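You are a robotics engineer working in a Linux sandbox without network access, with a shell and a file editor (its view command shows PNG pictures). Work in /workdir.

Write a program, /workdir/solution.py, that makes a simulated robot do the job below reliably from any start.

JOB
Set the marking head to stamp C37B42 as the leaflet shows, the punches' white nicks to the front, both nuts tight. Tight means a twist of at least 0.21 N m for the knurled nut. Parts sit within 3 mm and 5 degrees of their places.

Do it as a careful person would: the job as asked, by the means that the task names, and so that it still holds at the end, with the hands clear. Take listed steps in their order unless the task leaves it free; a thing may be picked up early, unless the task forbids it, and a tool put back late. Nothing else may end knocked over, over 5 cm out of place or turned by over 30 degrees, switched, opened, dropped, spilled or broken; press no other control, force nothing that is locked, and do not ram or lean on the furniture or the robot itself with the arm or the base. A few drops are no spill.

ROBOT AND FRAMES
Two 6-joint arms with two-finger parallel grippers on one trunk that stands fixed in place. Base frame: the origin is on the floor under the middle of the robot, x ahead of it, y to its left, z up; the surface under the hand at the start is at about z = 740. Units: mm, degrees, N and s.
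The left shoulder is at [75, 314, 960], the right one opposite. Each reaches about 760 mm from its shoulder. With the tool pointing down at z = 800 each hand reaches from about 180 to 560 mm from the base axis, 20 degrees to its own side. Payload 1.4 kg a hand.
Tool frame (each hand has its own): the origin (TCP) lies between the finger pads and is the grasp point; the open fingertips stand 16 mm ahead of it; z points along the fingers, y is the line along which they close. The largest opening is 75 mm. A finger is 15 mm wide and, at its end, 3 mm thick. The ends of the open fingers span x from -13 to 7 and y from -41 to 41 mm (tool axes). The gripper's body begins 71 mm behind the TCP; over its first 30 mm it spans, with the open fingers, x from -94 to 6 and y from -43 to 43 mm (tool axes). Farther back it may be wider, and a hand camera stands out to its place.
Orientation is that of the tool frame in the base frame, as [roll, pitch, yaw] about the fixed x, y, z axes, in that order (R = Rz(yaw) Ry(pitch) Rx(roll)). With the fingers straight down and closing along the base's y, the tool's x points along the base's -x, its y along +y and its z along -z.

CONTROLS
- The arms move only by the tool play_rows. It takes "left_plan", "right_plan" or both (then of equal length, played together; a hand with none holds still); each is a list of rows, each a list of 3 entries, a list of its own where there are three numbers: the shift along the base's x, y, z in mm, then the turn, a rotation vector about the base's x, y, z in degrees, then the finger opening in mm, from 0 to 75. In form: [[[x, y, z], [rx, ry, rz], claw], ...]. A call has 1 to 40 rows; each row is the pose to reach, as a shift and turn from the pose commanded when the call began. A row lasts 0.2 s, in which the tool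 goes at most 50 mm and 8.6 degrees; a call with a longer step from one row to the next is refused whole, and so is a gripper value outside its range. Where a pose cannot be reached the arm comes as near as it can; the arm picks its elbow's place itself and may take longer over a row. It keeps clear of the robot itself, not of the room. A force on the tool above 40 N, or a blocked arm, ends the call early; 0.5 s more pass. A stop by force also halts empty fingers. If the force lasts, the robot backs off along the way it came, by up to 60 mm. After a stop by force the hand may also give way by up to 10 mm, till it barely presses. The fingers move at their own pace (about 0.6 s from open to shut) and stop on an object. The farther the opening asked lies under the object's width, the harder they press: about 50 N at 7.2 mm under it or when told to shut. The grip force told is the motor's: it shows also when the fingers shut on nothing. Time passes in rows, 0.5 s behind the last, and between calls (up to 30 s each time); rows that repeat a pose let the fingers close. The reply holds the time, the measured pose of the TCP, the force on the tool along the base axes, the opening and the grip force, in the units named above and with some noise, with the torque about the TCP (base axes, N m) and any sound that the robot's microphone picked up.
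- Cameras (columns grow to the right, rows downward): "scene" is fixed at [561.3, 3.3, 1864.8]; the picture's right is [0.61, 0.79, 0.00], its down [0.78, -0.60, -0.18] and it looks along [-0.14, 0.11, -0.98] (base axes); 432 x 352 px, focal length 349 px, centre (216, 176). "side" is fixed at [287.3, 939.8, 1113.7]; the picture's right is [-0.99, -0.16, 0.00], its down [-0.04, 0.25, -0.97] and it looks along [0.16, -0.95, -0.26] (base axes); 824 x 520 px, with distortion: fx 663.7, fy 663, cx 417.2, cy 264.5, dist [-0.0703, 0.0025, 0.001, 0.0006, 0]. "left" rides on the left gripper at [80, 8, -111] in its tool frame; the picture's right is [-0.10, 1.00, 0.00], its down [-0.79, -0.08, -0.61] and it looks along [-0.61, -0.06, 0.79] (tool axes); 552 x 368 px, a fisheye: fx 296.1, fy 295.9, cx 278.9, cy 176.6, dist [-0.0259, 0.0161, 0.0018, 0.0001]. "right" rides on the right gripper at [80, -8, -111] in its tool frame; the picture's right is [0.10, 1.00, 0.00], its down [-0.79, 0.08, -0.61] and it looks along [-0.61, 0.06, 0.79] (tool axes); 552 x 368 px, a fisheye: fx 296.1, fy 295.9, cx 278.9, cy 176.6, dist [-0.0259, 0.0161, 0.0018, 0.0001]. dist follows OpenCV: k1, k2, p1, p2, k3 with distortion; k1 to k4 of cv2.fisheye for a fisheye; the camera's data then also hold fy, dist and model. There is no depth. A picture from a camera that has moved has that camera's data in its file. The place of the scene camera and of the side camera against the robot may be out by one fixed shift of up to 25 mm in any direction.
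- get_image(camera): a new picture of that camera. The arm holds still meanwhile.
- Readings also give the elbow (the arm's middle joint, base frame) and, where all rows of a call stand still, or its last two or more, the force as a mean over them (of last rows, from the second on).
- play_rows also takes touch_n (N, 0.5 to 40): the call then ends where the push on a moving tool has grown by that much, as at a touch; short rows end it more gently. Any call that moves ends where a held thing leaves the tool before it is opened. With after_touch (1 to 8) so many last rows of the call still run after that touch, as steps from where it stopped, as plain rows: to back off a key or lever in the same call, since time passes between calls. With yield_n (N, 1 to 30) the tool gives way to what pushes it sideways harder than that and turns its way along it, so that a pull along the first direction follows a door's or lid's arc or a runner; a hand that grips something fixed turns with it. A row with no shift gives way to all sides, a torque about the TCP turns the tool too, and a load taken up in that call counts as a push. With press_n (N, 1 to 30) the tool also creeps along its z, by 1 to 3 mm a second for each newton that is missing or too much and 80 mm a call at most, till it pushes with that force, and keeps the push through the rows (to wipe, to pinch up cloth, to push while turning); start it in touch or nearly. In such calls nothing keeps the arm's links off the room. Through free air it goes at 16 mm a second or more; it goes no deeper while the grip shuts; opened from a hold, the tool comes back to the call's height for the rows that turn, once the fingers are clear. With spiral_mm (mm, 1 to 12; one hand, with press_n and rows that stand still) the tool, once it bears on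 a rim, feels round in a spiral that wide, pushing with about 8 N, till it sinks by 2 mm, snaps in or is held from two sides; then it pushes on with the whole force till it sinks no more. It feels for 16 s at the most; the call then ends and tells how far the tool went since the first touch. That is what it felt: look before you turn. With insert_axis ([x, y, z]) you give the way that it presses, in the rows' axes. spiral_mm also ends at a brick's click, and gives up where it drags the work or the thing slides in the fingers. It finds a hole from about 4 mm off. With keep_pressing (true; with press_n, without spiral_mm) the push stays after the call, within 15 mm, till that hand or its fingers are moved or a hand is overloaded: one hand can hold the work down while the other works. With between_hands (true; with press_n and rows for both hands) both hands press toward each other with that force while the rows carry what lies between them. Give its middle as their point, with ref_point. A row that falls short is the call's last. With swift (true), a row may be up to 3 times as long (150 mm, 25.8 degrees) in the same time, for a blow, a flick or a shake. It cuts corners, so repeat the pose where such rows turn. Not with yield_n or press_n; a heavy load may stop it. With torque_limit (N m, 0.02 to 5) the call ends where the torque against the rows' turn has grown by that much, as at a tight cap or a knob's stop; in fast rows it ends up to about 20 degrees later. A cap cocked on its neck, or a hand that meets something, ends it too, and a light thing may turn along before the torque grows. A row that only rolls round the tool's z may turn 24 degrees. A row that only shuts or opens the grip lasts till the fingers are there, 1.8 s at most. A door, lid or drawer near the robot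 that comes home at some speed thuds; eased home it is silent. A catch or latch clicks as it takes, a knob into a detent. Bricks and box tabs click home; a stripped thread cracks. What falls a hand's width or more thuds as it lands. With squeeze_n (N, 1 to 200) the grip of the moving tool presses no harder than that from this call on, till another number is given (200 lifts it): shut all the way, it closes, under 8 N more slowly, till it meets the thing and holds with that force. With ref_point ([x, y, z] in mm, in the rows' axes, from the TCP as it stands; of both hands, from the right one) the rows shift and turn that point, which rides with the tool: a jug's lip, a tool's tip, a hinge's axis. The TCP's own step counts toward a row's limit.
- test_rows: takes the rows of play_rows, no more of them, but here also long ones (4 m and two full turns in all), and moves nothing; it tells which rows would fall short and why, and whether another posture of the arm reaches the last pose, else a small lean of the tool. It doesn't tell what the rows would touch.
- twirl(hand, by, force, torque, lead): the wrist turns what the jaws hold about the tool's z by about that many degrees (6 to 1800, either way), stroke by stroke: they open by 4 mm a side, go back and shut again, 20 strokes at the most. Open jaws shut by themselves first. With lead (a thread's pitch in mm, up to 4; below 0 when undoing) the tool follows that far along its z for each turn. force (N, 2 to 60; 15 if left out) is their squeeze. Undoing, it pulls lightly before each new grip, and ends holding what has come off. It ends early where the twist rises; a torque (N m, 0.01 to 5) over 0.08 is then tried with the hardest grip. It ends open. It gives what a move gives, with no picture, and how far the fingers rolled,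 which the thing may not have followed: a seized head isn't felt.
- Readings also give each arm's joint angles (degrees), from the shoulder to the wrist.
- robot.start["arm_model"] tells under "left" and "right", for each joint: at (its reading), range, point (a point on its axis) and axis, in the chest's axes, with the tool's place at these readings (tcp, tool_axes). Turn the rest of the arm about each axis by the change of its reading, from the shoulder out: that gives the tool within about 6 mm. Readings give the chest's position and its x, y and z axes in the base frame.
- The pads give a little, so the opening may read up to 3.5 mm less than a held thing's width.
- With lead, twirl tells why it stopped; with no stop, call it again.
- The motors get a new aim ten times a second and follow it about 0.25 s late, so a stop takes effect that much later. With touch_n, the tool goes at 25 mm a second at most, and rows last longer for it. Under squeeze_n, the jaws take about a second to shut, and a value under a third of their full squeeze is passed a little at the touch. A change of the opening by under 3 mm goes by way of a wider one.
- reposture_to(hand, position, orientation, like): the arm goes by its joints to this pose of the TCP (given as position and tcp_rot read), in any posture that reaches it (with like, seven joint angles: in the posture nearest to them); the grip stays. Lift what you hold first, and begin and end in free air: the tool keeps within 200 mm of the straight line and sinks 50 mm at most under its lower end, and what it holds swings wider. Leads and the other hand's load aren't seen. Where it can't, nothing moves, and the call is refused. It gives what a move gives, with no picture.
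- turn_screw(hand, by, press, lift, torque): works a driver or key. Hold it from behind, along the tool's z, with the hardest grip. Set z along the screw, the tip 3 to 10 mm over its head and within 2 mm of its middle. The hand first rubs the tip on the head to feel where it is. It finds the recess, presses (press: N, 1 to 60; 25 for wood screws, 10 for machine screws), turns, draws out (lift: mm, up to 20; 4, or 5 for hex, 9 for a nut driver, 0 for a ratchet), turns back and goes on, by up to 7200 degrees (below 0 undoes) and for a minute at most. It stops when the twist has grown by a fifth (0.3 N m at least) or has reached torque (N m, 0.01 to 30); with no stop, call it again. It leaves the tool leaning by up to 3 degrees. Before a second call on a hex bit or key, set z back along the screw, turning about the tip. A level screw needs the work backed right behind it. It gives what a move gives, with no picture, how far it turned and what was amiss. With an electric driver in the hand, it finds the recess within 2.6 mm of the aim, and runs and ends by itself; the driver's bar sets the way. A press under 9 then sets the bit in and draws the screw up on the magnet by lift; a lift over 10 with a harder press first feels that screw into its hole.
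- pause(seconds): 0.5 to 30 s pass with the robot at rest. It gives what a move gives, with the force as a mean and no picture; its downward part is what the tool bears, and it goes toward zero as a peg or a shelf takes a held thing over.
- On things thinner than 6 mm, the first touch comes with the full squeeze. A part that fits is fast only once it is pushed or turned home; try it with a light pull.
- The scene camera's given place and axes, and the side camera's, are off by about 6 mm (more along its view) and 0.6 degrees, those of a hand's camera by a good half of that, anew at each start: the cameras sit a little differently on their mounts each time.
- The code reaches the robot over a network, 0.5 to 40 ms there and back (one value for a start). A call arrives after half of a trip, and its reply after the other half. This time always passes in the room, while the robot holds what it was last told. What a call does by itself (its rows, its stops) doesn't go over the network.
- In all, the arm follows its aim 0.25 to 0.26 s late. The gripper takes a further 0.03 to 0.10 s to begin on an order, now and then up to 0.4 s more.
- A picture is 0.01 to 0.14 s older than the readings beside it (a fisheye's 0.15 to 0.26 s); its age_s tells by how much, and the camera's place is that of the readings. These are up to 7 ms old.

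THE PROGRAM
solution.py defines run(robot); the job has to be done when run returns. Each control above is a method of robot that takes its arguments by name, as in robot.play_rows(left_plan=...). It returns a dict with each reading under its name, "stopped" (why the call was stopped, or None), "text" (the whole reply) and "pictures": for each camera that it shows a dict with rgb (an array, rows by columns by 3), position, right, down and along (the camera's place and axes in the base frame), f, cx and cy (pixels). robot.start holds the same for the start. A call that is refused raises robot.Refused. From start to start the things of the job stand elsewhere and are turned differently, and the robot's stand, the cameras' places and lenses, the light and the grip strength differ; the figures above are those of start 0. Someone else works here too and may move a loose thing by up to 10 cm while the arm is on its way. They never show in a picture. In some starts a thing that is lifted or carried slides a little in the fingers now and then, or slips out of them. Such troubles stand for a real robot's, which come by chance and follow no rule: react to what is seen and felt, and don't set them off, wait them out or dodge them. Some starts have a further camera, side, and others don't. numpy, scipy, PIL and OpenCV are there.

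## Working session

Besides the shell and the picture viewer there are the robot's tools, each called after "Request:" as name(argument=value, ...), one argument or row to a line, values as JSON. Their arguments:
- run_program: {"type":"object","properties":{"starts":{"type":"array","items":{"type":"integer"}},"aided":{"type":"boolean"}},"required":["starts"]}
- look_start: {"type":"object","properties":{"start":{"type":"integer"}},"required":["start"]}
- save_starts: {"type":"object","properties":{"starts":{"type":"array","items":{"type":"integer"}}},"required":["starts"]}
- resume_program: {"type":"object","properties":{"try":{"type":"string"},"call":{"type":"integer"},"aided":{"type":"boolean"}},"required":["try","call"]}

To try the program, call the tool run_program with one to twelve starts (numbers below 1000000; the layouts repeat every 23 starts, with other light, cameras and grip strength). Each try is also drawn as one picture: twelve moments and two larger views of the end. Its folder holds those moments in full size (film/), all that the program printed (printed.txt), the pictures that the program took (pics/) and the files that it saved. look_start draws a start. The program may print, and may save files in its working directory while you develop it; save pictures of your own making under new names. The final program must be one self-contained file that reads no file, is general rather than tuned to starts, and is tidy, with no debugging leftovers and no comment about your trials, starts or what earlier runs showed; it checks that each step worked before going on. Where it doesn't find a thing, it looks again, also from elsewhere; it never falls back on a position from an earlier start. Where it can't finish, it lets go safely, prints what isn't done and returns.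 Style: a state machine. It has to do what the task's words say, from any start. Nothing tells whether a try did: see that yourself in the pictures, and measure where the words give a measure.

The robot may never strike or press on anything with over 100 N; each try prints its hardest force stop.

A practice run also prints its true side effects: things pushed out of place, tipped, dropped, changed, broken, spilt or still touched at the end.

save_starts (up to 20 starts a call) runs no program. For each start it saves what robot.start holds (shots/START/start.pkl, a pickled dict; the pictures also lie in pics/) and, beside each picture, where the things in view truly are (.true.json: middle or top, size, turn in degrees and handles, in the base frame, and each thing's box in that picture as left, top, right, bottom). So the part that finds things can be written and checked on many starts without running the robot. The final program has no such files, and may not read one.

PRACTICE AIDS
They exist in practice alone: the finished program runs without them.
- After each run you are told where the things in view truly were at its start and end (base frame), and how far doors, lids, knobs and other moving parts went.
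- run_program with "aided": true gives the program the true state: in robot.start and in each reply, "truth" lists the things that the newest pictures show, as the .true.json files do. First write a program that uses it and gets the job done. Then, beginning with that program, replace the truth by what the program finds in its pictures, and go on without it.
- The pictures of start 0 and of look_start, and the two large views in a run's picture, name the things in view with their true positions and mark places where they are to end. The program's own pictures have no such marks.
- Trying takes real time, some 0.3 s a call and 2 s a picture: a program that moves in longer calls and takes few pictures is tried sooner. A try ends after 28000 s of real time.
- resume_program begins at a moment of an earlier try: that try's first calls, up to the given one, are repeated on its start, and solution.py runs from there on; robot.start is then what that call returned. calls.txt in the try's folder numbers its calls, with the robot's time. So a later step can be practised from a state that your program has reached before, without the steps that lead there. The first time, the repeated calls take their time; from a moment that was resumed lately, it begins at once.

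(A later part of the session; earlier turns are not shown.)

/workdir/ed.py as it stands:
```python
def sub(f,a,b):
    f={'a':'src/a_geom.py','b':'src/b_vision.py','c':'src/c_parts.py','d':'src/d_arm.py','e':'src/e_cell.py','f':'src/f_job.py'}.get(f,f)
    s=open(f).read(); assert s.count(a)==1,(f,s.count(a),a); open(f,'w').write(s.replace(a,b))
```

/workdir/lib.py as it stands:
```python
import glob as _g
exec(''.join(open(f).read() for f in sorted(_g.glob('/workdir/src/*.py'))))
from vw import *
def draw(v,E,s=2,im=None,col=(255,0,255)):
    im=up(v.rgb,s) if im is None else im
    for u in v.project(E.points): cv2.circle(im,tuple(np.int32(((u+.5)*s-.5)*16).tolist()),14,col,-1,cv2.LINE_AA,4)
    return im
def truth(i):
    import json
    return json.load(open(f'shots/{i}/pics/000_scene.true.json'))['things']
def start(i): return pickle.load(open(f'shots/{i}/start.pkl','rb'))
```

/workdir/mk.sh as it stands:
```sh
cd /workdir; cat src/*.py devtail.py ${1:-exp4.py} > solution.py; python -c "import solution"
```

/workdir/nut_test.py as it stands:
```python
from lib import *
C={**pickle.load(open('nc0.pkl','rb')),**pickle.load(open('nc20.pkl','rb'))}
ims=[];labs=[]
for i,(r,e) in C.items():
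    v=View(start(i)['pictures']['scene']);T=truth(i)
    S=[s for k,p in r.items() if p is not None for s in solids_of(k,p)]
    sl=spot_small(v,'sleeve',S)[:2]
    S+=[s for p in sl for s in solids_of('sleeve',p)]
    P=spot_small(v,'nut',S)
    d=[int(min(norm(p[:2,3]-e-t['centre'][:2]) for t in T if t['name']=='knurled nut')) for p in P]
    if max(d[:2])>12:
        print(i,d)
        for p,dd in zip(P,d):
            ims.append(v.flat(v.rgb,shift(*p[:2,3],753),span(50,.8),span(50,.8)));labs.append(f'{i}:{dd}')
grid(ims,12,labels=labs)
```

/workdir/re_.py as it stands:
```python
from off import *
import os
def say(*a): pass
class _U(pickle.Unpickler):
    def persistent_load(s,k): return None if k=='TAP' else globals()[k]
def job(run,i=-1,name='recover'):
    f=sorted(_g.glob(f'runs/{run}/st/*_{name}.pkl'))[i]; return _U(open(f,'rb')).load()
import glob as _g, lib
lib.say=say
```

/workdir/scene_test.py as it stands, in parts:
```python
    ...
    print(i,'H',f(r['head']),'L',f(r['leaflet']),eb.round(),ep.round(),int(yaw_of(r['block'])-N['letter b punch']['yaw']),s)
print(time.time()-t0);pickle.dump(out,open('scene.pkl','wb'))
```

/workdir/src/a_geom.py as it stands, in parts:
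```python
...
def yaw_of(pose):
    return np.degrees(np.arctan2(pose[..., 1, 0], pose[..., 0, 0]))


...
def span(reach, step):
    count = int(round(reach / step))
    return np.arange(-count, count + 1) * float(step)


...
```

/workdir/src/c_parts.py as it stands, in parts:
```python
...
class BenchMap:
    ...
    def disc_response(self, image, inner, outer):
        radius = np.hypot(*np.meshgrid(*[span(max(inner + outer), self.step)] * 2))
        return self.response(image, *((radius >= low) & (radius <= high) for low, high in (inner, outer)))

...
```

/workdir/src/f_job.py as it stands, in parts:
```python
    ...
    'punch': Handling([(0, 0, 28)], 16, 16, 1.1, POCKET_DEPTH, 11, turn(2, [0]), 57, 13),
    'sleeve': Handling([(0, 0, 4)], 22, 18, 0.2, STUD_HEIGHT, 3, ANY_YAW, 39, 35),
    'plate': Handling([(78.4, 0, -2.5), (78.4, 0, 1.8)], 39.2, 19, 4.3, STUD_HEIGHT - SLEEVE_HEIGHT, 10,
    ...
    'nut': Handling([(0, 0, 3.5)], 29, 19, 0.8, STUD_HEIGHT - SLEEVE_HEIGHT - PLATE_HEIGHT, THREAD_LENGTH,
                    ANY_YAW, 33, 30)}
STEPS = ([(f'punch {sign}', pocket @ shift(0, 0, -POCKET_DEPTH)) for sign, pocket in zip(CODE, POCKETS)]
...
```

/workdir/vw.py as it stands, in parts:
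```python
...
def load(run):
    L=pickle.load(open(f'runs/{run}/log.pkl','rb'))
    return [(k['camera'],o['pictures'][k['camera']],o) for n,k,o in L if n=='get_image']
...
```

View /workdir/pics/a.png

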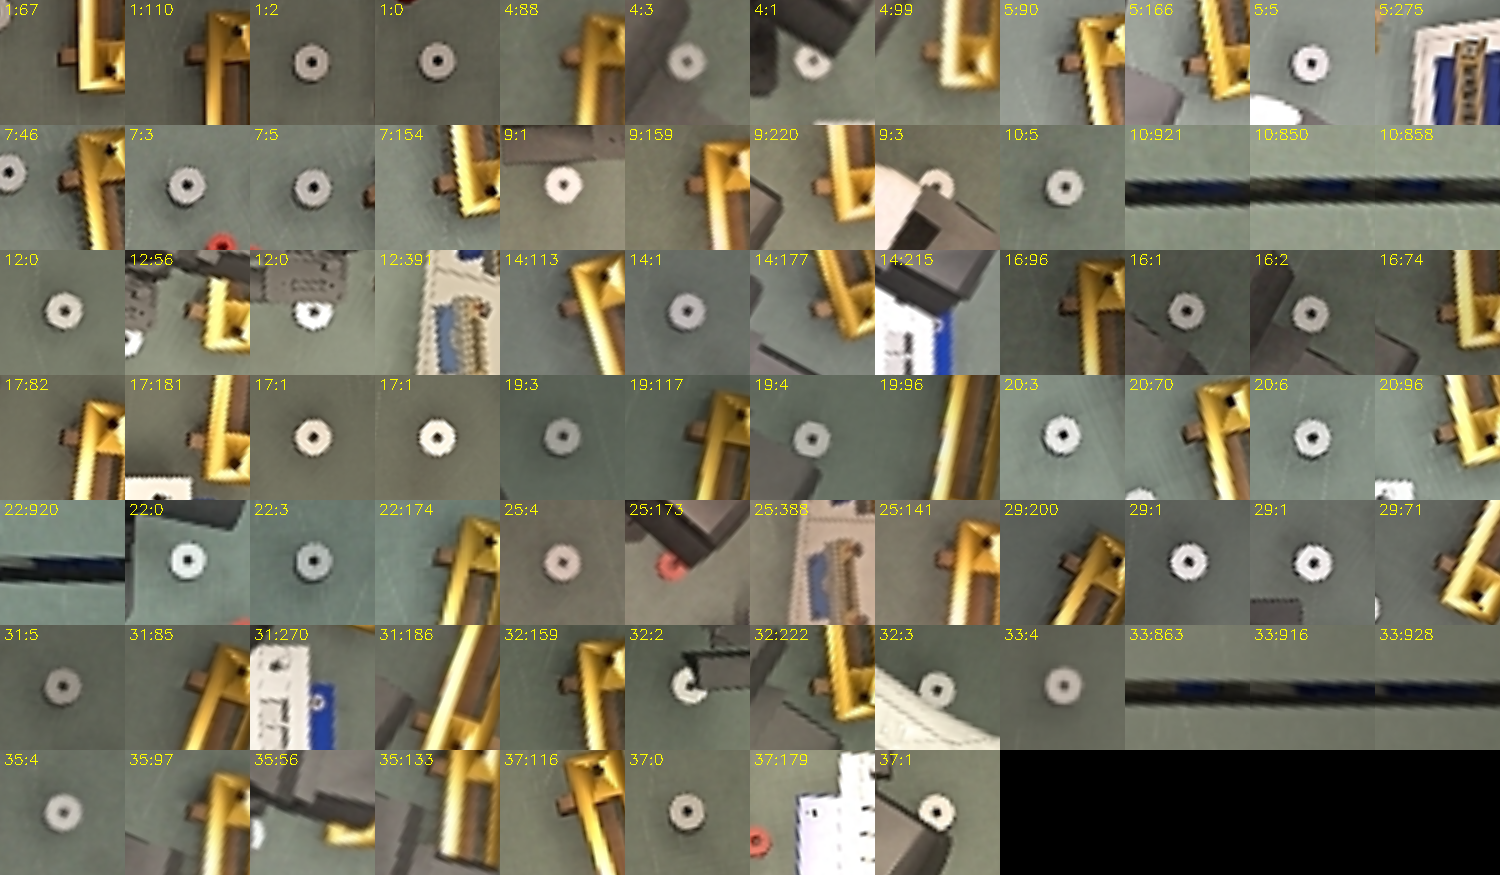

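```bash
cd /workdir && python - <<'E'
from ed import sub
sub('c','''    def peaks(self,''','''    def roundness(self, reach):
        """The share of the contrast around each place that depends only on the distance from it."""
        radius = np.hypot(*np.meshgrid(*[span(reach, self.step)] * 2))
        colour, disc = np.float32(np.dstack([self.light, self.red, self.blue])), radius < reach

        def mean(image, area):
            return cv2.filter2D(image, -1, np.float32(area / area.sum()))

        rings = [disc & (radius // 3 == k) for k in range(reach // 3)]
        level = mean(colour, disc) ** 2
        explained = sum(ring.sum() / disc.sum() * mean(colour, ring) ** 2 for ring in rings) - level
        return explained.sum(2) / ((mean(colour ** 2, disc) - level).sum(2) + 0.002)

    def peaks(self,''')
sub('c','''        coloured = cv2.blur(np.abs(bench.red - bench.blue), (11, 11))
        hole = bench.disc_response(bench.light, (7, 11), (0, 3.5))
        response, least = np.sqrt(grey.clip(0) * hole.clip(0, 0.5)) * (coloured < 0.25), 0.06''','''        plain = cv2.blur(np.abs(bench.red - bench.blue), (11, 11)) < 0.25
        hole = bench.disc_response(bench.light, (7, 11), (0, 3.5))
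        response, least = np.sqrt(grey.clip(0) * hole.clip(0, 0.5)) * plain * bench.roundness(21), 0.03''')
E
sed -i 's/if max(d\[:2\])>12:/if max(d[:2])>12 or len(d)!=2:/' nut_test.py; python nut_test.py
```

```text
1 [2, 2, 111, 67]
2 [4, 5, 394]
4 [3, 1, 163]
5 [5, 5, 251, 204]
7 [5, 5, 46, 154]
10 [5, 860, 182, 850]
11 [1, 1, 282]
12 [2, 1, 219, 56]
14 [1, 57, 113, 186]
15 [5, 6, 887]
16 [3, 0, 272, 98]
17 [1, 1, 470]
18 [2, 1, 296, 144]
19 [3, 3, 338, 813]
20 [6, 4, 99, 69]
22 [1, 6, 919, 878]
23 [3, 6, 502]
25 [4, 389]
27 [2, 4, 89]
28 [2, 4, 298, 853]
29 [0, 1, 205, 246]
30 [6, 6, 389]
31 [7, 61]
32 [1, 1, 137, 228]
33 [7, 3, 759, 863]
34 [11, 9, 293]
35 [4, 133, 232]
36 [1, 1, 245, 80]
37 [0, 1, 180, 298]
38 [5, 8, 329]
39 [3, 4, 83, 259]
```

View /workdir/pics/a.png

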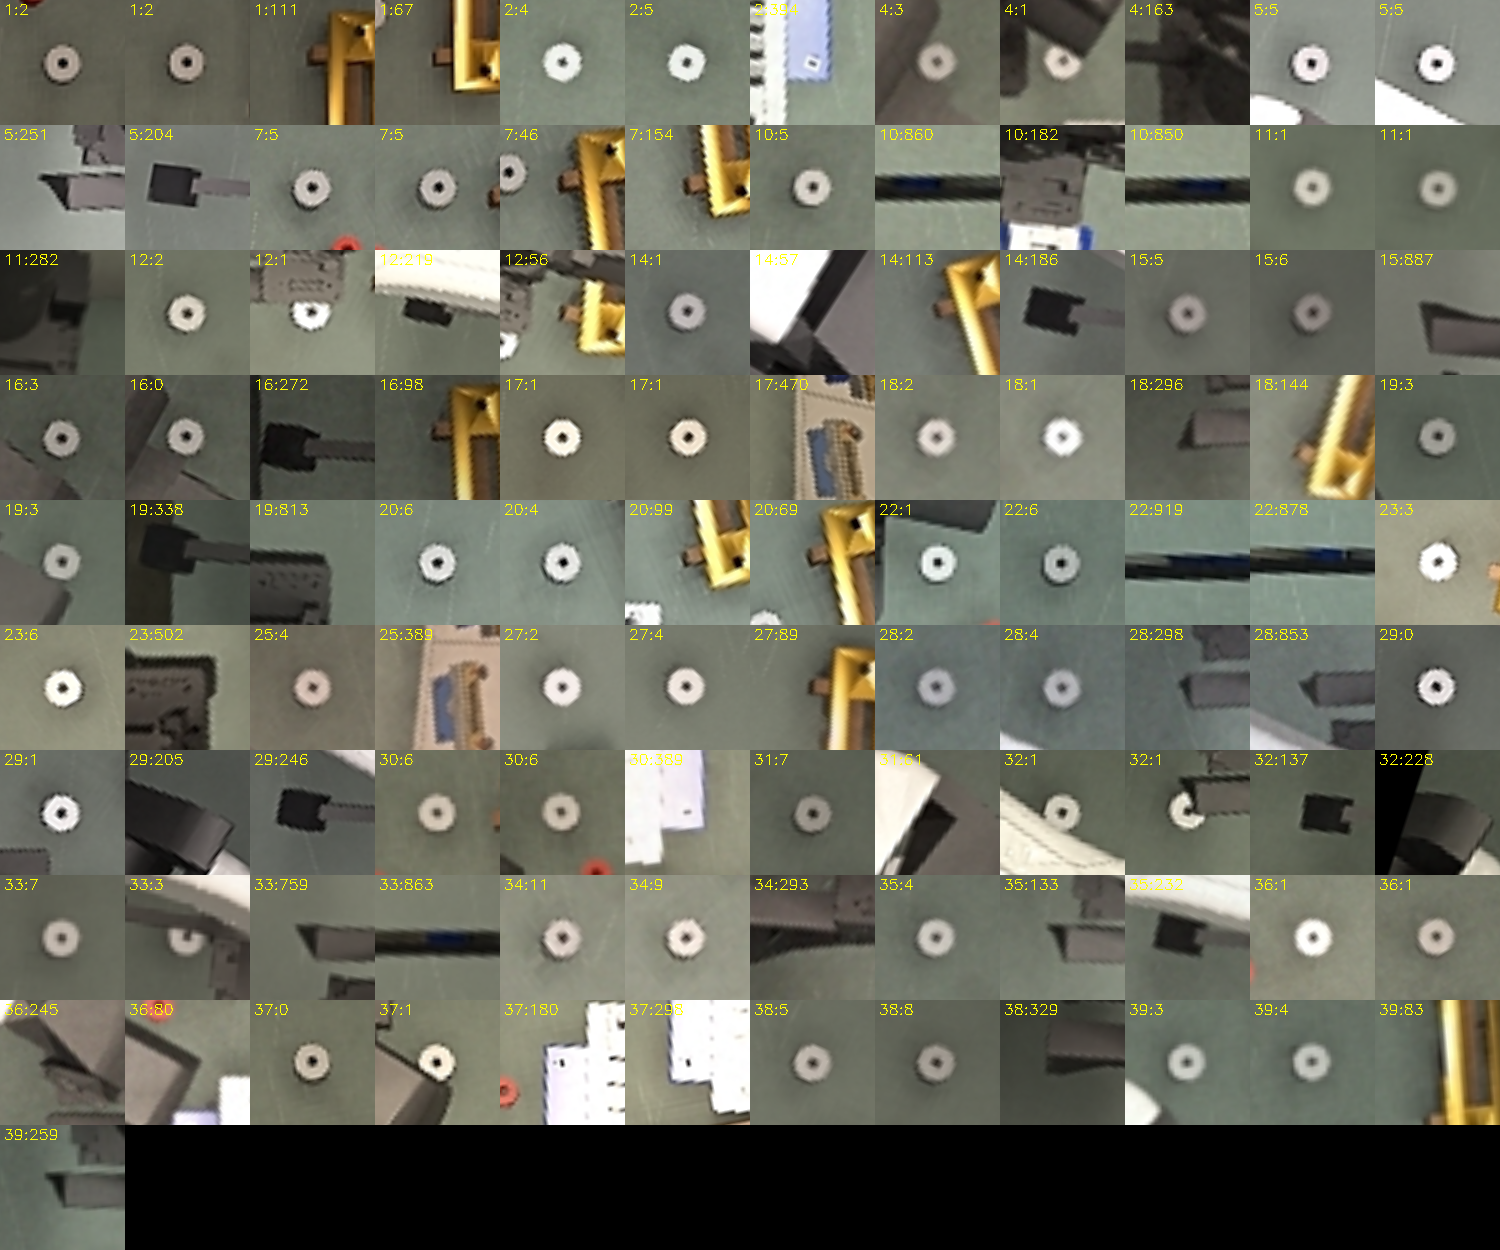

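```bash
cd /workdir && (python plan_test.py 0 12 > /tmp/p1.txt & python plan_test.py 12 23 > /tmp/p2.txt; wait); cat /tmp/p1.txt /tmp/p2.txt
```

```text
0  C:l18 3:l18 7:l15 B:l15 4:l15 2:l15 sl:r36! sl:l~48>(360,-0,t0) sl:l15 pl:r30 nu:r30[l125] nu:l33[l220]  17
1  C:l36 3:l33 7:l27 B:l24 4:l24 2:l21 sl:r18 sl:r39 pl:r18 nu:r18[r150] nu:r33![l150]  12
2  C:l18 3:l18 7:l15 B:l15 4:l15 2:l15 sl:l24 sl:l15 pl:r30 nu:r30[l125] nu:l33[l220]  14
3  C:l36 3:l33 7:l27 B:l24 4:l21 2:l18 sl:r~51>(360,-30,t0) sl:r18 sl:l18 pl:r30 nu:r18[r150] nu:l33[l150]  20
4  C:l36 3:l33 7:l27 B:l24 4:l21 2:l18 sl:l~51>(360,-0,t0) sl:r18 sl:l27 pl:r24 nu:r18[r150] nu:r33![l150]  20
5  C:r48 3:l54 7:l51 B:l45 4:l39 2:l36 sl:r36 sl:l30 pl:r30 nu:r15[r220] nu:r24[r125]  13
6  C:l48 3:l42 7:l39 B:l33 4:l30 2:l27 sl:r15 sl:r~27>(360,0,t0) sl:l21 pl:r39 nu:r15[r220] nu:r33[l130]  20
7  C:l27 3:l24 7:l21 B:l18 4:l18 2:l15 sl:r21 sl:l39 pl:r24 nu:r24[r130] nu:r~9>(360,0,t0) nu:l15[l220]  22
8  C:l36 3:l33 7:l27 B:l24 4:l21 2:l18 sl:r18 sl:l27 pl:r30 nu:r24[r150] nu:r33![l150]  16
9  C:l27 3:l24 7:l21 B:l18 4:l15 2:l15 sl:r~48>(360,20,t0) sl:r21 sl:r39! pl:r24 nu:r24[r130] nu:l15[l220]  22
10  C:r42 3:l54 7:l51 B:r45 4:l39 2:l36 sl:r15 sl:r24 pl:r18 nu:r15[r220] nu:r24[r125]  15
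11  C:l36 3:l33 7:l27 B:l24 4:l21 2:l18 sl:r39 sl:l18 pl:r24 nu:r18[r150] nu:r33![l150]  16
12  C:l36 3:l33 7:l27 B:l24 4:l21 2:l18 sl:r18 sl:l33 pl:r24 nu:r18[r150] nu:r33![l150]  13
13  C:r39 3:l42 7:l39 B:l33 4:l30 2:l27 sl:r15 sl:l36 pl:r27 nu:r27[r220] nu:r33[l130]  12
14  C:l36 3:l33 7:l27 B:l24 4:l21 2:l18 sl:r18 sl:l18 pl:r18 nu:r18[r150] nu:r33![l150]  13
15  C:l36 3:l33 7:l27 B:l24 4:l21 2:l18 sl:r18 sl:l18 pl:r21 nu:r24[r150] nu:r33![l150]  13
16  C:l36 3:l33 7:l27 B:l24 4:l21 2:l18 sl:l39 sl:l18 pl:r18 nu:r18[r150] nu:r33![l150]  15
17  C:l36 3:l33 7:l27 B:l24 4:l21 2:l18 sl:r18 sl:r39! pl:r21 nu:r18[r150] nu:r33![l150]  14
18  C:l18 3:l21 7:l30 B:l15 4:l15 2:l30 sl:r27 sl:l15 pl:r36 nu:r30[l125] nu:l33[l220]  15
19  C:l45 3:l42 7:l39 B:l36 4:l33 2:l30 sl:r24 sl:r~51>(360,0,t0) sl:l24 pl:r42 nu:r30[r115] nu:r~9>(360,0,t0) nu:l30[l115]  24Traceback (most recent call last):
  File "/workdir/plan_test.py", line 57, in <module>
    for i in range(int(sys.argv[1]),int(sys.argv[2])): t0=time.time();print(i,go(make(i)),round(time.time()-t0))
                                                                                 ~~~~^^^
  File "/workdir/plan_test.py", line 38, in make
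    L=pickle.load(open('scene.pkl','rb'))[i]['leaflet'];pl=Thing('plate',lying('plate',*N['stripper plate']['centre'][:2],N['stripper plate']['yaw']))
      ~~~~~~~~~~~~~~~~~~~~~~~~~~~~~~~~~~~^^^
KeyError: 20
```

```bash
cd /workdir && python - <<'E'
from ed import sub
sub('f',"ANY_YAW, 33, 30)}","ANY_YAW, 30, 30)}")
sub('f',"ANY_YAW, 39, 35)","ANY_YAW, 36, 35)")
import pickle,numpy as np
from lib import *
C={**pickle.load(open('nc0.pkl','rb')),**pickle.load(open('nc20.pkl','rb'))}
pickle.dump({i:{k:np.r_[r[k][:2,3]-e,yaw_of(r[k])] for k in('head','leaflet')} for i,(r,e) in C.items()},open('scene.pkl','wb'))
E
sed -i "s/;pickle.dump(out,open('scene.pkl','wb'))//" scene_test.py; sh mk.sh
```

```text
(no output)
```

Request:
run_program(
  starts=[3,5,10,12,16,17,18,19,20,21,22,23],
  aided=true,
)

```text
start 3: the program ran to its end; ended at 1400 s after 887 calls; force stops 0; side effects: none; picture: runs/020_start3/film.png
truly, at the start (base frame, mm): letter c punch middle [475.0, 238.0, 770.0], turned -84.0 degrees; figure three punch middle [522.0, 283.0, 770.0], turned -84.0 degrees; figure seven punch middle [462.0, 357.0, 770.0], turned -84.0 degrees; letter b punch middle [470.0, 277.0, 770.0], turned -84.0 degrees; figure four punch middle [526.0, 243.0, 770.0], turned -84.0 degrees; figure two punch middle [518.0, 323.0, 770.0], turned -84.0 degrees; stripper plate middle [612.0, -180.0, 758.0], turned -75.0 degrees; buffer sleeve middle [731.0, -309.0, 748.0], turned 129.0 degrees; buffer sleeve middle [375.0, 60.0, 748.0], turned 55.0 degrees; knurled nut middle [432.0, -159.0, 747.0], turned -126.0 degrees; knurled nut middle [398.0, -230.0, 747.0], turned 15.0 degrees; figure eight punch middle [466.0, 317.0, 770.0], turned -84.0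 degrees; figure one punch middle [514.0, 362.0, 770.0], turned -84.0 degrees; type block middle [496.0, 280.0, 750.0], turned -84.0 degrees
truly, at the end (base frame, mm): letter c punch middle [505.0, -49.0, 808.0], turned -90.0 degrees; figure three punch middle [491.0, -29.0, 816.0], turned -90.0 degrees; figure seven punch middle [462.0, 357.0, 770.0], turned -84.0 degrees; letter b punch middle [470.0, 277.0, 770.0], turned -84.0 degrees; figure four punch middle [526.0, 243.0, 770.0], turned -84.0 degrees; figure two punch middle [518.0, 323.0, 770.0], turned -84.0 degrees; stripper plate middle [612.0, -180.0, 758.0], turned -75.0 degrees; buffer sleeve middle [731.0, -309.0, 748.0], turned 129.0 degrees; buffer sleeve middle [375.0, 60.0, 748.0], turned 55.0 degrees; knurled nut middle [432.0, -159.0, 747.0], turned -126.0 degrees; knurled nut middle [398.0, -230.0, 747.0], turned 15.0 degrees; figure eight punch middle [466.0, 317.0, 770.0], turned -84.0 degrees; figure one punch middle [514.0, 362.0, 770.0], turned -84.0 degrees; type block middle [496.0, 280.0, 750.0], turned -84.0 degrees; letter h punch middle [479.0, 198.0, 770.0], turned -84.0 degrees; figure five punch middle [531.0, 203.0, 770.0], turned -84.0 degrees
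Not done: punch 3, punch 7, punch B, punch 4, punch 2, sleeve, sleeve, plate, nut, nut.

start 5: the program ran to its end; ended at 612 s after 387 calls; force stops 0; side effects: none; picture: runs/020_start5/film.png
truly, at the start (base frame, mm): letter c punch middle [488.0, 144.0, 770.0], turned -83.0 degrees; figure three punch middle [535.0, 190.0, 770.0], turned -83.0 degrees; figure seven punch middle [474.0, 263.0, 770.0], turned -83.0 degrees; letter b punch middle [484.0, 184.0, 770.0], turned -83.0 degrees; figure four punch middle [540.0, 150.0, 770.0], turned -83.0 degrees; figure two punch middle [531.0, 229.0, 770.0], turned -83.0 degrees; stripper plate middle [645.0, -310.0, 758.0], turned -98.0 degrees; buffer sleeve middle [586.0, 40.0, 748.0], turned 56.0 degrees; buffer sleeve middle [621.0, -137.0, 748.0], turned 110.0 degrees; knurled nut middle [508.0, -367.0, 747.0], turned -99.0 degrees; knurled nut middle [388.0, -409.0, 747.0], turned -103.0 degrees; figure eight punch middle [479.0, 223.0, 770.0], turned -83.0 degrees; figure one punch middle [526.0, 269.0, 770.0], turned -83.0 degrees; letter h punch middle [493.0, 104.0, 770.0], turned -83.0 degrees; type block middle [509.0, 187.0, 750.0], turned -83.0 degrees
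truly, at the end (base frame, mm): letter c punch middle [501.0, -149.0, 823.0], turned -90.0 degrees; figure three punch middle [535.0, 190.0, 770.0], turned -83.0 degrees; figure seven punch middle [474.0, 263.0, 770.0], turned -83.0 degrees; letter b punch middle [484.0, 184.0, 770.0], turned -83.0 degrees; figure four punch middle [540.0, 150.0, 770.0], turned -83.0 degrees; figure two punch middle [531.0, 229.0, 770.0], turned -83.0 degrees; stripper plate middle [646.0, -311.0, 758.0], turned -99.0 degrees; buffer sleeve middle [586.0, 40.0, 748.0], turned 56.0 degrees; buffer sleeve middle [621.0, -137.0, 748.0], turned 110.0 degrees; knurled nut middle [508.0, -367.0, 747.0], turned -99.0 degrees; knurled nut middle [388.0, -409.0, 747.0], turned -103.0 degrees; figure eight punch middle [479.0, 223.0, 770.0], turned -83.0 degrees; figure one punch middle [526.0, 269.0, 770.0], turned -83.0 degrees; type block middle [509.0, 187.0, 750.0], turned -83.0 degrees
Not done: punch C, punch 3, punch 7, punch B, punch 4, punch 2, sleeve, sleeve, plate, nut, nut.

start 10: the program ran to its end; ended at 1370 s after 797 calls; force stops 0; side effects: none; picture: runs/020_start10/film.png
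truly, at the start (base frame, mm): letter c punch middle [501.0, 128.0, 770.0], turned -67.0 degrees; figure three punch middle [533.0, 185.0, 770.0], turned -67.0 degrees; figure seven punch middle [455.0, 239.0, 770.0], turned -67.0 degrees; letter b punch middle [485.0, 165.0, 770.0], turned -67.0 degrees; figure four punch middle [549.0, 149.0, 770.0], turned -67.0 degrees; figure two punch middle [518.0, 222.0, 770.0], turned -67.0 degrees; stripper plate middle [611.0, -332.0, 758.0], turned -119.0 degrees; buffer sleeve middle [370.0, -62.0, 748.0], turned 73.0 degrees; buffer sleeve middle [324.0, -165.0, 748.0], turned -82.0 degrees; knurled nut middle [375.0, -280.0, 747.0], turned -76.0 degrees; knurled nut middle [438.0, -473.0, 747.0], turned -155.0 degrees; figure one punch middle [503.0, 259.0, 770.0], turned -67.0 degrees; figure eight punch middle [470.0, 202.0, 770.0], turned -67.0 degrees; plate rest middle [611.0, -332.0, 747.0], turned -119.0 degrees; letter h punch middle [516.0, 92.0, 770.0], turned -67.0 degrees; type block middle [509.0, 175.0, 750.0], turned -67.0 degrees
truly, at the end (base frame, mm): letter c punch middle [505.0, -149.0, 808.0], turned -90.0 degrees; figure three punch middle [505.0, -129.0, 808.0], turned -90.0 degrees; figure seven punch middle [519.0, -109.0, 816.0], turned -89.0 degrees; letter b punch middle [505.0, -90.0, 808.0], turned -90.0 degrees; figure four punch middle [505.0, -71.0, 808.0], turned -90.0 degrees; figure two punch middle [505.0, -51.0, 808.0], turned -90.0 degrees; stripper plate middle [505.0, -101.0, 828.0], turned -90.0 degrees; buffer sleeve middle [505.0, -18.0, 814.0], turned 90.0 degrees; buffer sleeve middle [504.0, -182.0, 814.0], turned -123.0 degrees; knurled nut middle [375.0, -280.0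, 747.0], turned -76.0 degrees; knurled nut middle [438.0, -473.0, 747.0], turned -155.0 degrees; figure eight punch middle [470.0, 202.0, 770.0], turned -67.0 degrees; figure one punch middle [502.0, 259.0, 770.0], turned -67.0 degrees; type block middle [509.0, 175.0, 750.0], turned -67.0 degrees
Not done: plate, nut, nut.

start 12: the program ran to its end; ended at 333 s after 189 calls; force stops 0; side effects: type is still touched; picture: runs/020_start12/film.png
truly, at the start (base frame, mm): letter c punch middle [401.0, 188.0, 770.0], turned -105.0 degrees; figure three punch middle [462.0, 213.0, 770.0], turned -105.0 degrees; figure seven punch middle [433.0, 304.0, 770.0], turned -105.0 degrees; letter b punch middle [412.0, 227.0, 770.0], turned -105.0 degrees; figure four punch middle [452.0, 174.0, 770.0], turned -105.0 degrees; figure two punch middle [472.0, 252.0, 770.0], turned -105.0 degrees; stripper plate middle [601.0, -279.0, 758.0], turned -84.0 degrees; buffer sleeve middle [599.0, 17.0, 748.0], turned -81.0 degrees; buffer sleeve middle [402.0, -395.0, 748.0], turned -89.0 degrees; knurled nut middle [506.0, -191.0, 747.0], turned -108.0 degrees; knurled nut middle [530.0, -441.0, 747.0], turned 51.0 degrees; figure eight punch middle [422.0, 265.0, 770.0], turned -105.0 degrees; figure one punch middle [483.0, 290.0, 770.0], turned -105.0 degrees; type block middle [437.0, 220.0, 750.0], turned -105.0 degrees; plate rest middle [601.0, -279.0, 747.0], turned -84.0 degrees; letter h punch middle [391.0, 149.0, 770.0], turned -105.0 degrees
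truly, at the end (base frame, mm): letter c punch middle [505.0, -49.0, 808.0], turned -90.0 degrees; figure three punch middle [505.0, -29.0, 808.0], turned -90.0 degrees; figure seven punch middle [505.0, -10.0, 808.0], turned -90.0 degrees; letter b punch middle [493.0, 10.0, 816.0], turned -90.0 degrees; figure four punch middle [452.0, 175.0, 770.0], turned -105.0 degrees; figure two punch middle [472.0, 252.0, 770.0], turned -105.0 degrees; stripper plate middle [601.0, -279.0, 758.0], turned -84.0 degrees; buffer sleeve middle [599.0, 17.0, 748.0], turned -81.0 degrees; buffer sleeve middle [402.0, -395.0, 748.0], turned -89.0 degrees; knurled nut middle [506.0, -191.0, 747.0], turned -108.0 degrees; knurled nut middle [530.0, -441.0, 747.0], turned 51.0 degrees; figure five punch middle [441.0, 136.0, 770.0], turned -105.0 degrees; letter h punch middle [391.0, 149.0, 770.0], turned -105.0 degrees; type block middle [437.0, 220.0, 750.0], turned -105.0 degrees; plate rest middle [601.0, -279.0, 747.0], turned -84.0 degrees; figure eight punch middle [422.0, 265.0, 770.0], turned -105.0 degrees
CRASH

start 16: the program ran to its end; ended at 443 s after 256 calls; force stops 0; side effects: none; picture: runs/020_start16/film.png
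truly, at the start (base frame, mm): letter c punch middle [416.0, 171.0, 770.0], turned -88.0 degrees; figure three punch middle [467.0, 212.0, 770.0], turned -88.0 degrees; figure seven punch middle [412.0, 291.0, 770.0], turned -88.0 degrees; letter b punch middle [415.0, 211.0, 770.0], turned -88.0 degrees; figure four punch middle [468.0, 172.0, 770.0], turned -88.0 degrees; figure two punch middle [466.0, 252.0, 770.0], turned -88.0 degrees; stripper plate middle [584.0, -285.0, 758.0], turned -93.0 degrees; buffer sleeve middle [364.0, 40.0, 748.0], turned 45.0 degrees; buffer sleeve middle [614.0, 24.0, 748.0], turned 21.0 degrees; knurled nut middle [448.0, -328.0, 747.0], turned -75.0 degrees; knurled nut middle [479.0, -244.0, 747.0], turned -124.0 degrees; figure eight punch middle [414.0, 251.0, 770.0], turned -88.0 degrees; figure one punch middle [464.0, 292.0, 770.0], turned -88.0 degrees; letter h punch middle [417.0, 131.0, 770.0], turned -88.0 degrees; figure five punch middle [469.0, 132.0, 770.0], turned -88.0 degrees; type block middle [441.0, 211.0, 750.0], turned -88.0 degrees
truly, at the end (base frame, mm): letter c punch middle [505.0, -49.0, 808.0], turned -89.0 degrees; figure three punch middle [505.0, -29.0, 808.0], turned -90.0 degrees; figure seven punch middle [505.0, -9.0, 808.0], turned -90.0 degrees; letter b punch middle [505.0, 10.0, 808.0], turned -90.0 degrees; figure four punch middle [505.0, 29.0, 808.0], turned -90.0 degrees; figure two punch middle [498.0, 50.0, 823.0], turned -91.0 degrees; stripper plate middle [584.0, -285.0, 758.0], turned -93.0 degrees; buffer sleeve middle [364.0, 40.0, 748.0], turned 45.0 degrees; buffer sleeve middle [614.0, 24.0, 748.0], turned 21.0 degrees; knurled nut middle [448.0, -328.0, 747.0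], turned -75.0 degrees; knurled nut middle [479.0, -244.0, 747.0], turned -124.0 degrees; figure five punch middle [469.0, 132.0, 770.0], turned -88.0 degrees; letter h punch middle [417.0, 131.0, 770.0], turned -88.0 degrees; type block middle [441.0, 211.0, 750.0], turned -88.0 degrees; leaflet middle [756.0, -84.0, 873.0], turned -87.0 degrees; figure eight punch middle [413.0, 251.0, 770.0], turned -88.0 degrees
CRASH

start 17: the program ran to its end; ended at 625 s after 374 calls; force stops 1, the hardest at 40 N; side effects: none; picture: runs/020_start17/film.png
truly, at the start (base frame, mm): letter c punch middle [455.0, 245.0, 770.0], turned -119.0 degrees; figure three punch middle [520.0, 255.0, 770.0], turned -119.0 degrees; figure seven punch middle [514.0, 350.0, 770.0], turned -119.0 degrees; letter b punch middle [474.0, 280.0, 770.0], turned -119.0 degrees; figure four punch middle [500.0, 220.0, 770.0], turned -119.0 degrees; figure two punch middle [539.0, 290.0, 770.0], turned -119.0 degrees; stripper plate middle [587.0, -186.0, 758.0], turned -83.0 degrees; buffer sleeve middle [654.0, -38.0, 748.0], turned -122.0 degrees; buffer sleeve middle [570.0, -338.0, 748.0], turned 3.0 degrees; knurled nut middle [491.0, -302.0, 747.0], turned -98.0 degrees; knurled nut middle [420.0, -259.0, 747.0], turned 51.0 degrees; figure eight punch middle [494.0, 315.0, 770.0], turned -119.0 degrees; letter h punch middle [435.0, 211.0, 770.0], turned -119.0 degrees; type block middle [497.0, 267.0, 750.0], turned -119.0 degrees; figure one punch middle [559.0, 324.0, 770.0], turned -119.0 degrees; figure five punch middle [480.0, 185.0, 770.0], turned -119.0 degrees
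truly, at the end (base frame, mm): letter c punch middle [505.0, -49.0, 808.0], turned -90.0 degrees; figure three punch middle [522.0, -30.0, 816.0], turned -84.0 degrees; figure seven punch middle [514.0, 350.0, 770.0], turned -119.0 degrees; letter b punch middle [474.0, 280.0, 770.0], turned -119.0 degrees; figure four punch middle [500.0, 220.0, 770.0], turned -119.0 degrees; figure two punch middle [539.0, 290.0, 770.0], turned -119.0 degrees; stripper plate middle [587.0, -186.0, 758.0], turned -83.0 degrees; buffer sleeve middle [654.0, -38.0, 748.0], turned -122.0 degrees; buffer sleeve middle [570.0, -338.0, 748.0], turned 3.0 degrees; knurled nut middle [491.0, -302.0, 747.0], turned -98.0 degrees; knurled nut middle [420.0, -259.0, 747.0], turned 51.0 degrees; letter h punch middle [435.0, 211.0, 770.0], turned -119.0 degrees; figure eight punch middle [494.0, 315.0, 770.0], turned -119.0 degrees; type block middle [497.0, 267.0, 750.0], turned -119.0 degrees; figure five punch middle [480.0, 185.0, 770.0], turned -119.0 degrees; figure one punch middle [559.0, 324.0, 770.0], turned -119.0 degrees
Not done: punch 3, punch 7, punch B, punch 4, punch 2, sleeve, sleeve, plate, nut, nut.

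start 18: the program ran to its end; ended at 363 s after 230 calls; force stops 0; side effects: none; picture: runs/020_start18/film.png
truly, at the start (base frame, mm): letter c punch middle [515.0, 340.0, 770.0], turned -124.0 degrees; figure three punch middle [580.0, 344.0, 770.0], turned -124.0 degrees; figure seven punch middle [582.0, 439.0, 770.0], turned -124.0 degrees; letter b punch middle [537.0, 373.0, 770.0], turned -124.0 degrees; figure four punch middle [558.0, 310.0, 770.0], turned -124.0 degrees; figure two punch middle [603.0, 377.0, 770.0], turned -124.0 degrees; stripper plate middle [634.0, -139.0, 758.0], turned -72.0 degrees; buffer sleeve middle [503.0, -61.0, 748.0], turned 139.0 degrees; buffer sleeve middle [442.0, -41.0, 748.0], turned 30.0 degrees; knurled nut middle [457.0, -155.0, 747.0], turned 160.0 degrees; knurled nut middle [538.0, -253.0, 747.0], turned -96.0 degrees; letter h punch middle [493.0, 306.0, 770.0], turned -124.0 degrees; figure eight punch middle [560.0, 406.0, 770.0], turned -124.0 degrees; type block middle [559.0, 358.0, 750.0], turned -124.0 degrees; figure five punch middle [536.0, 277.0, 770.0], turned -124.0 degrees
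truly, at the end (base frame, mm): letter c punch middle [491.0, 26.0, 814.0], turned 15.0 degrees; figure three punch middle [522.0, 68.0, 816.0], turned -104.0 degrees; figure seven punch middle [499.0, 91.0, 822.0], turned -90.0 degrees; letter b punch middle [537.0, 373.0, 770.0], turned -124.0 degrees; figure four punch middle [558.0, 310.0, 770.0], turned -124.0 degrees; figure two punch middle [603.0, 377.0, 770.0], turned -124.0 degrees; stripper plate middle [634.0, -139.0, 758.0], turned -72.0 degrees; buffer sleeve middle [503.0, -61.0, 748.0], turned 139.0 degrees; buffer sleeve middle [442.0, -41.0, 748.0], turned 30.0 degrees; knurled nut middle [457.0, -155.0, 747.0], turned 160.0 degrees; knurled nut middle [538.0, -253.0, 747.0], turned -96.0 degrees; letter h punch middle [493.0, 307.0, 770.0], turned -124.0 degrees; figure five punch middle [536.0, 277.0, 770.0], turned -124.0 degrees; figure eight punch middle [560.0, 406.0, 770.0], turned -124.0 degrees; type block middle [559.0, 358.0, 750.0], turned -124.0 degrees
Not done: punch 7, punch B, punch 4, punch 2, sleeve, sleeve, plate, nut, nut.

start 19: the program ran to its end; ended at 650 s after 359 calls; force stops 0; side effects: type b is still touched; picture: runs/020_start19/film.png
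truly, at the start (base frame, mm): letter c punch middle [508.0, 177.0, 770.0], turned -58.0 degrees; figure three punch middle [531.0, 239.0, 770.0], turned -58.0 degrees; figure seven punch middle [444.0, 279.0, 770.0], turned -58.0 degrees; letter b punch middle [487.0, 211.0, 770.0], turned -58.0 degrees; figure four punch middle [552.0, 205.0, 770.0], turned -58.0 degrees; figure two punch middle [510.0, 273.0, 770.0], turned -58.0 degrees; stripper plate middle [667.0, -276.0, 758.0], turned -81.0 degrees; buffer sleeve middle [658.0, -16.0, 748.0], turned -164.0 degrees; buffer sleeve middle [392.0, -67.0, 748.0], turned 9.0 degrees; knurled nut middle [548.0, -257.0, 747.0], turned -107.0 degrees; knurled nut middle [534.0, -386.0, 747.0], turned -44.0 degrees; figure one punch middle [489.0, 307.0, 770.0], turned -58.0 degrees; figure eight punch middle [466.0, 245.0, 770.0], turned -58.0 degrees; type block middle [509.0, 225.0, 750.0], turned -58.0 degrees; letter h punch middle [529.0, 143.0, 770.0], turned -58.0 degrees
truly, at the end (base frame, mm): letter c punch middle [555.0, -49.0, 808.0], turned -90.0 degrees; figure three punch middle [555.0, -29.0, 808.0], turned -90.0 degrees; figure seven punch middle [555.0, -10.0, 808.0], turned -90.0 degrees; letter b punch middle [555.0, 10.0, 808.0], turned -90.0 degrees; figure four punch middle [541.0, 29.0, 816.0], turned -89.0 degrees; figure two punch middle [510.0, 273.0, 770.0], turned -58.0 degrees; stripper plate middle [667.0, -276.0, 758.0], turned -81.0 degrees; buffer sleeve middle [658.0, -16.0, 748.0], turned -164.0 degrees; buffer sleeve middle [392.0, -67.0, 748.0], turned 9.0 degrees; knurled nut middle [548.0, -257.0, 747.0], turned -107.0 degrees; knurled nut middle [534.0, -386.0,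 747.0], turned -44.0 degrees; letter h punch middle [529.0, 143.0, 770.0], turned -58.0 degrees; figure five punch middle [573.0, 171.0, 770.0], turned -58.0 degrees; type block middle [509.0, 225.0, 750.0], turned -58.0 degrees; figure eight punch middle [466.0, 245.0, 770.0], turned -58.0 degrees; figure one punch middle [489.0, 307.0, 770.0], turned -58.0 degrees
CRASH

start 20: the program ran to its end; ended at 610 s after 364 calls; force stops 0; side effects: none; picture: runs/020_start20/film.png
truly, at the start (base frame, mm): letter c punch middle [388.0, 238.0, 770.0], turned -115.0 degrees; figure three punch middle [452.0, 253.0, 770.0], turned -115.0 degrees; figure seven punch middle [438.0, 347.0, 770.0], turned -115.0 degrees; letter b punch middle [405.0, 275.0, 770.0], turned -115.0 degrees; figure four punch middle [435.0, 217.0, 770.0], turned -115.0 degrees; figure two punch middle [469.0, 289.0, 770.0], turned -115.0 degrees; stripper plate middle [589.0, -220.0, 758.0], turned -101.0 degrees; buffer sleeve middle [406.0, 60.0, 748.0], turned -142.0 degrees; buffer sleeve middle [551.0, -359.0, 748.0], turned 6.0 degrees; knurled nut middle [503.0, -219.0, 747.0], turned -62.0 degrees; knurled nut middle [361.0, -306.0, 747.0], turned 80.0 degrees; figure eight punch middle [421.0, 311.0, 770.0], turned -115.0 degrees; figure one punch middle [485.0, 326.0, 770.0], turned -115.0 degrees; type block middle [428.0, 264.0, 750.0], turned -115.0 degrees; letter h punch middle [371.0, 202.0, 770.0], turned -115.0 degrees; figure five punch middle [418.0, 180.0, 770.0], turned -115.0 degrees
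truly, at the end (base frame, mm): letter c punch middle [505.0, -49.0, 808.0], turned -90.0 degrees; figure three punch middle [452.0, 253.0, 770.0], turned -115.0 degrees; figure seven punch middle [438.0, 347.0, 770.0], turned -115.0 degrees; letter b punch middle [405.0, 275.0, 770.0], turned -115.0 degrees; figure four punch middle [435.0, 217.0, 770.0], turned -115.0 degrees; figure two punch middle [469.0, 289.0, 770.0], turned -115.0 degrees; stripper plate middle [589.0, -220.0, 758.0], turned -101.0 degrees; buffer sleeve middle [406.0, 60.0, 748.0], turned -142.0 degrees; buffer sleeve middle [551.0, -359.0, 748.0], turned 6.0 degrees; knurled nut middle [503.0, -219.0, 747.0], turned -62.0 degrees; knurled nut middle [361.0, -306.0, 747.0], turned 80.0 degrees; figure eight punch middle [421.0, 311.0, 770.0], turned -115.0 degrees; letter h punch middle [371.0, 202.0, 770.0], turned -115.0 degrees; type block middle [428.0, 264.0, 750.0], turned -115.0 degrees; figure one punch middle [485.0, 326.0, 770.0], turned -115.0 degrees; figure five punch middle [418.0, 180.0, 770.0], turned -115.0 degrees
Not done: punch C, punch 3, punch 7, punch B, punch 4, punch 2, sleeve, sleeve, plate, nut, nut.

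start 21: the program ran to its end; ended at 972 s after 581 calls; force stops 0; side effects: none; picture: runs/020_start21/film.png
truly, at the start (base frame, mm): letter c punch middle [464.0, 233.0, 770.0], turned -93.0 degrees; figure three punch middle [519.0, 270.0, 770.0], turned -93.0 degrees; figure seven punch middle [472.0, 353.0, 770.0], turned -93.0 degrees; letter b punch middle [467.0, 273.0, 770.0], turned -93.0 degrees; figure four punch middle [516.0, 230.0, 770.0], turned -93.0 degrees; figure two punch middle [521.0, 310.0, 770.0], turned -93.0 degrees; stripper plate middle [611.0, -247.0, 758.0], turned -67.0 degrees; buffer sleeve middle [673.0, 35.0, 748.0], turned 177.0 degrees; buffer sleeve middle [517.0, -409.0, 748.0], turned -2.0 degrees; knurled nut middle [478.0, -290.0, 747.0], turned -64.0 degrees; knurled nut middle [491.0, -233.0, 747.0], turned -104.0 degrees; figure eight punch middle [469.0, 313.0, 770.0], turned -93.0 degrees; figure one punch middle [523.0, 350.0, 770.0], turned -93.0 degrees; type block middle [493.0, 272.0, 750.0], turned -93.0 degrees; letter h punch middle [462.0, 193.0, 770.0], turned -93.0 degrees; figure five punch middle [514.0, 190.0, 770.0], turned -93.0 degrees
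truly, at the end (base frame, mm): letter c punch middle [520.0, -49.0, 816.0], turned -90.0 degrees; figure three punch middle [519.0, 270.0, 770.0], turned -93.0 degrees; figure seven punch middle [472.0, 353.0, 770.0], turned -93.0 degrees; letter b punch middle [467.0, 273.0, 770.0], turned -93.0 degrees; figure four punch middle [516.0, 230.0, 770.0], turned -93.0 degrees; figure two punch middle [521.0, 310.0, 770.0], turned -93.0 degrees; stripper plate middle [611.0, -247.0, 758.0], turned -67.0 degrees; buffer sleeve middle [673.0, 35.0, 748.0], turned 177.0 degrees; buffer sleeve middle [517.0, -409.0, 748.0], turned -2.0 degrees; knurled nut middle [478.0, -290.0, 747.0], turned -64.0 degrees; knurled nut middle [491.0, -233.0, 747.0], turned -104.0 degrees; figure eight punch middle [469.0, 313.0, 770.0], turned -93.0 degrees; letter h punch middle [462.0, 193.0, 770.0], turned -93.0 degrees; figure one punch middle [523.0, 350.0, 770.0], turned -93.0 degrees; type block middle [493.0, 272.0, 750.0], turned -93.0 degrees; figure five punch middle [514.0, 190.0, 770.0], turned -93.0 degrees
Not done: punch C, punch 3, punch 7, punch B, punch 4, punch 2, sleeve, sleeve, plate, nut, nut.

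start 22: the program ran to its end; ended at 1416 s after 744 calls; force stops 0; side effects: none; picture: runs/020_start22/film.png
truly, at the start (base frame, mm): letter c punch middle [527.0, 73.0, 770.0], turned -63.0 degrees; figure three punch middle [555.0, 132.0, 770.0], turned -63.0 degrees; figure seven punch middle [473.0, 180.0, 770.0], turned -63.0 degrees; letter b punch middle [509.0, 109.0, 770.0], turned -63.0 degrees; figure four punch middle [573.0, 97.0, 770.0], turned -63.0 degrees; figure two punch middle [537.0, 168.0, 770.0], turned -63.0 degrees; stripper plate middle [680.0, -288.0, 758.0], turned -78.0 degrees; buffer sleeve middle [333.0, -356.0, 748.0], turned 150.0 degrees; buffer sleeve middle [537.0, -244.0, 748.0], turned 140.0 degrees; knurled nut middle [492.0, -303.0, 747.0], turned 25.0 degrees; knurled nut middle [562.0, -501.0, 747.0], turned -65.0 degrees; figure one punch middle [519.0, 204.0, 770.0], turned -63.0 degrees; figure eight punch middle [491.0, 145.0, 770.0], turned -63.0 degrees; letter h punch middle [545.0, 37.0, 770.0], turned -63.0 degrees; plate rest middle [680.0, -288.0, 747.0], turned -78.0 degrees
truly, at the end (base frame, mm): letter c punch middle [555.0, -149.0, 808.0], turned -90.0 degrees; figure three punch middle [555.0, -129.0, 808.0], turned -90.0 degrees; figure seven punch middle [555.0, -109.0, 808.0], turned -90.0 degrees; letter b punch middle [555.0, -90.0, 808.0], turned -90.0 degrees; figure four punch middle [555.0, -70.0, 808.0], turned -90.0 degrees; figure two punch middle [555.0, -51.0, 808.0], turned -90.0 degrees; stripper plate middle [555.0, -99.0, 826.0], turned -90.0 degrees; buffer sleeve middle [555.0, -181.0, 814.0], turned -159.0 degrees; buffer sleeve middle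 [555.0, -18.0, 814.0], turned 130.0 degrees; knurled nut middle [555.0, -18.0, 837.0], turned 50.0 degrees; knurled nut middle [555.0, -182.0, 837.0], turned -30.0 degrees; figure one punch middle [519.0, 204.0, 770.0], turned -63.0 degrees; figure eight punch middle [490.0, 145.0, 770.0], turned -63.0 degrees
The head is set to C37B42, and both nuts are tight.

start 23: the program ran to its end; ended at 520 s after 274 calls; force stops 0; side effects: none; picture: runs/020_start23/film.png
truly, at the start (base frame, mm): letter c punch middle [440.0, 280.0, 770.0], turned -78.0 degrees; figure three punch middle [483.0, 329.0, 770.0], turned -78.0 degrees; figure seven punch middle [416.0, 397.0, 770.0], turned -78.0 degrees; letter b punch middle [432.0, 319.0, 770.0], turned -78.0 degrees; figure four punch middle [491.0, 290.0, 770.0], turned -78.0 degrees; figure two punch middle [475.0, 368.0, 770.0], turned -78.0 degrees; stripper plate middle [611.0, -155.0, 758.0], turned -75.0 degrees; buffer sleeve middle [689.0, 67.0, 748.0], turned -163.0 degrees; buffer sleeve middle [600.0, 48.0, 748.0], turned 27.0 degrees; knurled nut middle [520.0, -105.0, 747.0], turned 92.0 degrees; knurled nut middle [492.0, -273.0, 747.0], turned -55.0 degrees; letter h punch middle [448.0, 240.0, 770.0], turned -78.0 degrees; figure eight punch middle [424.0, 358.0, 770.0], turned -78.0 degrees; figure five punch middle [499.0, 251.0, 770.0], turned -78.0 degrees; type block middle [457.0, 324.0, 750.0], turned -78.0 degrees; figure one punch middle [467.0, 408.0, 770.0], turned -78.0 degrees
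truly, at the end (base frame, mm): letter c punch middle [505.0, 51.0, 808.0], turned -89.0 degrees; figure three punch middle [505.0, 71.0, 808.0], turned -90.0 degrees; figure seven punch middle [521.0, 90.0, 816.0], turned -93.0 degrees; letter b punch middle [432.0, 319.0, 770.0], turned -78.0 degrees; figure four punch middle [491.0, 290.0, 770.0], turned -78.0 degrees; figure two punch middle [475.0, 368.0, 770.0], turned -78.0 degrees; stripper plate middle [611.0, -155.0, 758.0], turned -75.0 degrees; buffer sleeve middle [689.0, 67.0, 748.0], turned -163.0 degrees; buffer sleeve middle [600.0, 48.0, 748.0], turned 27.0 degrees; knurled nut middle [520.0, -105.0, 747.0], turned 92.0 degrees; knurled nut middle [492.0, -273.0, 747.0], turned -55.0 degrees; figure eight punch middle [424.0, 358.0, 770.0], turned -78.0 degrees; figure one punch middle [466.0, 408.0, 770.0], turned -78.0 degrees; type block middle [457.0, 324.0, 750.0], turned -78.0 degrees; letter h punch middle [448.0, 240.0, 770.0], turned -78.0 degrees; figure five punch middle [499.0, 251.0, 770.0], turned -78.0 degrees
Not done: punch 7, punch B, punch 4, punch 2, sleeve, sleeve, plate, nut, nut.
```

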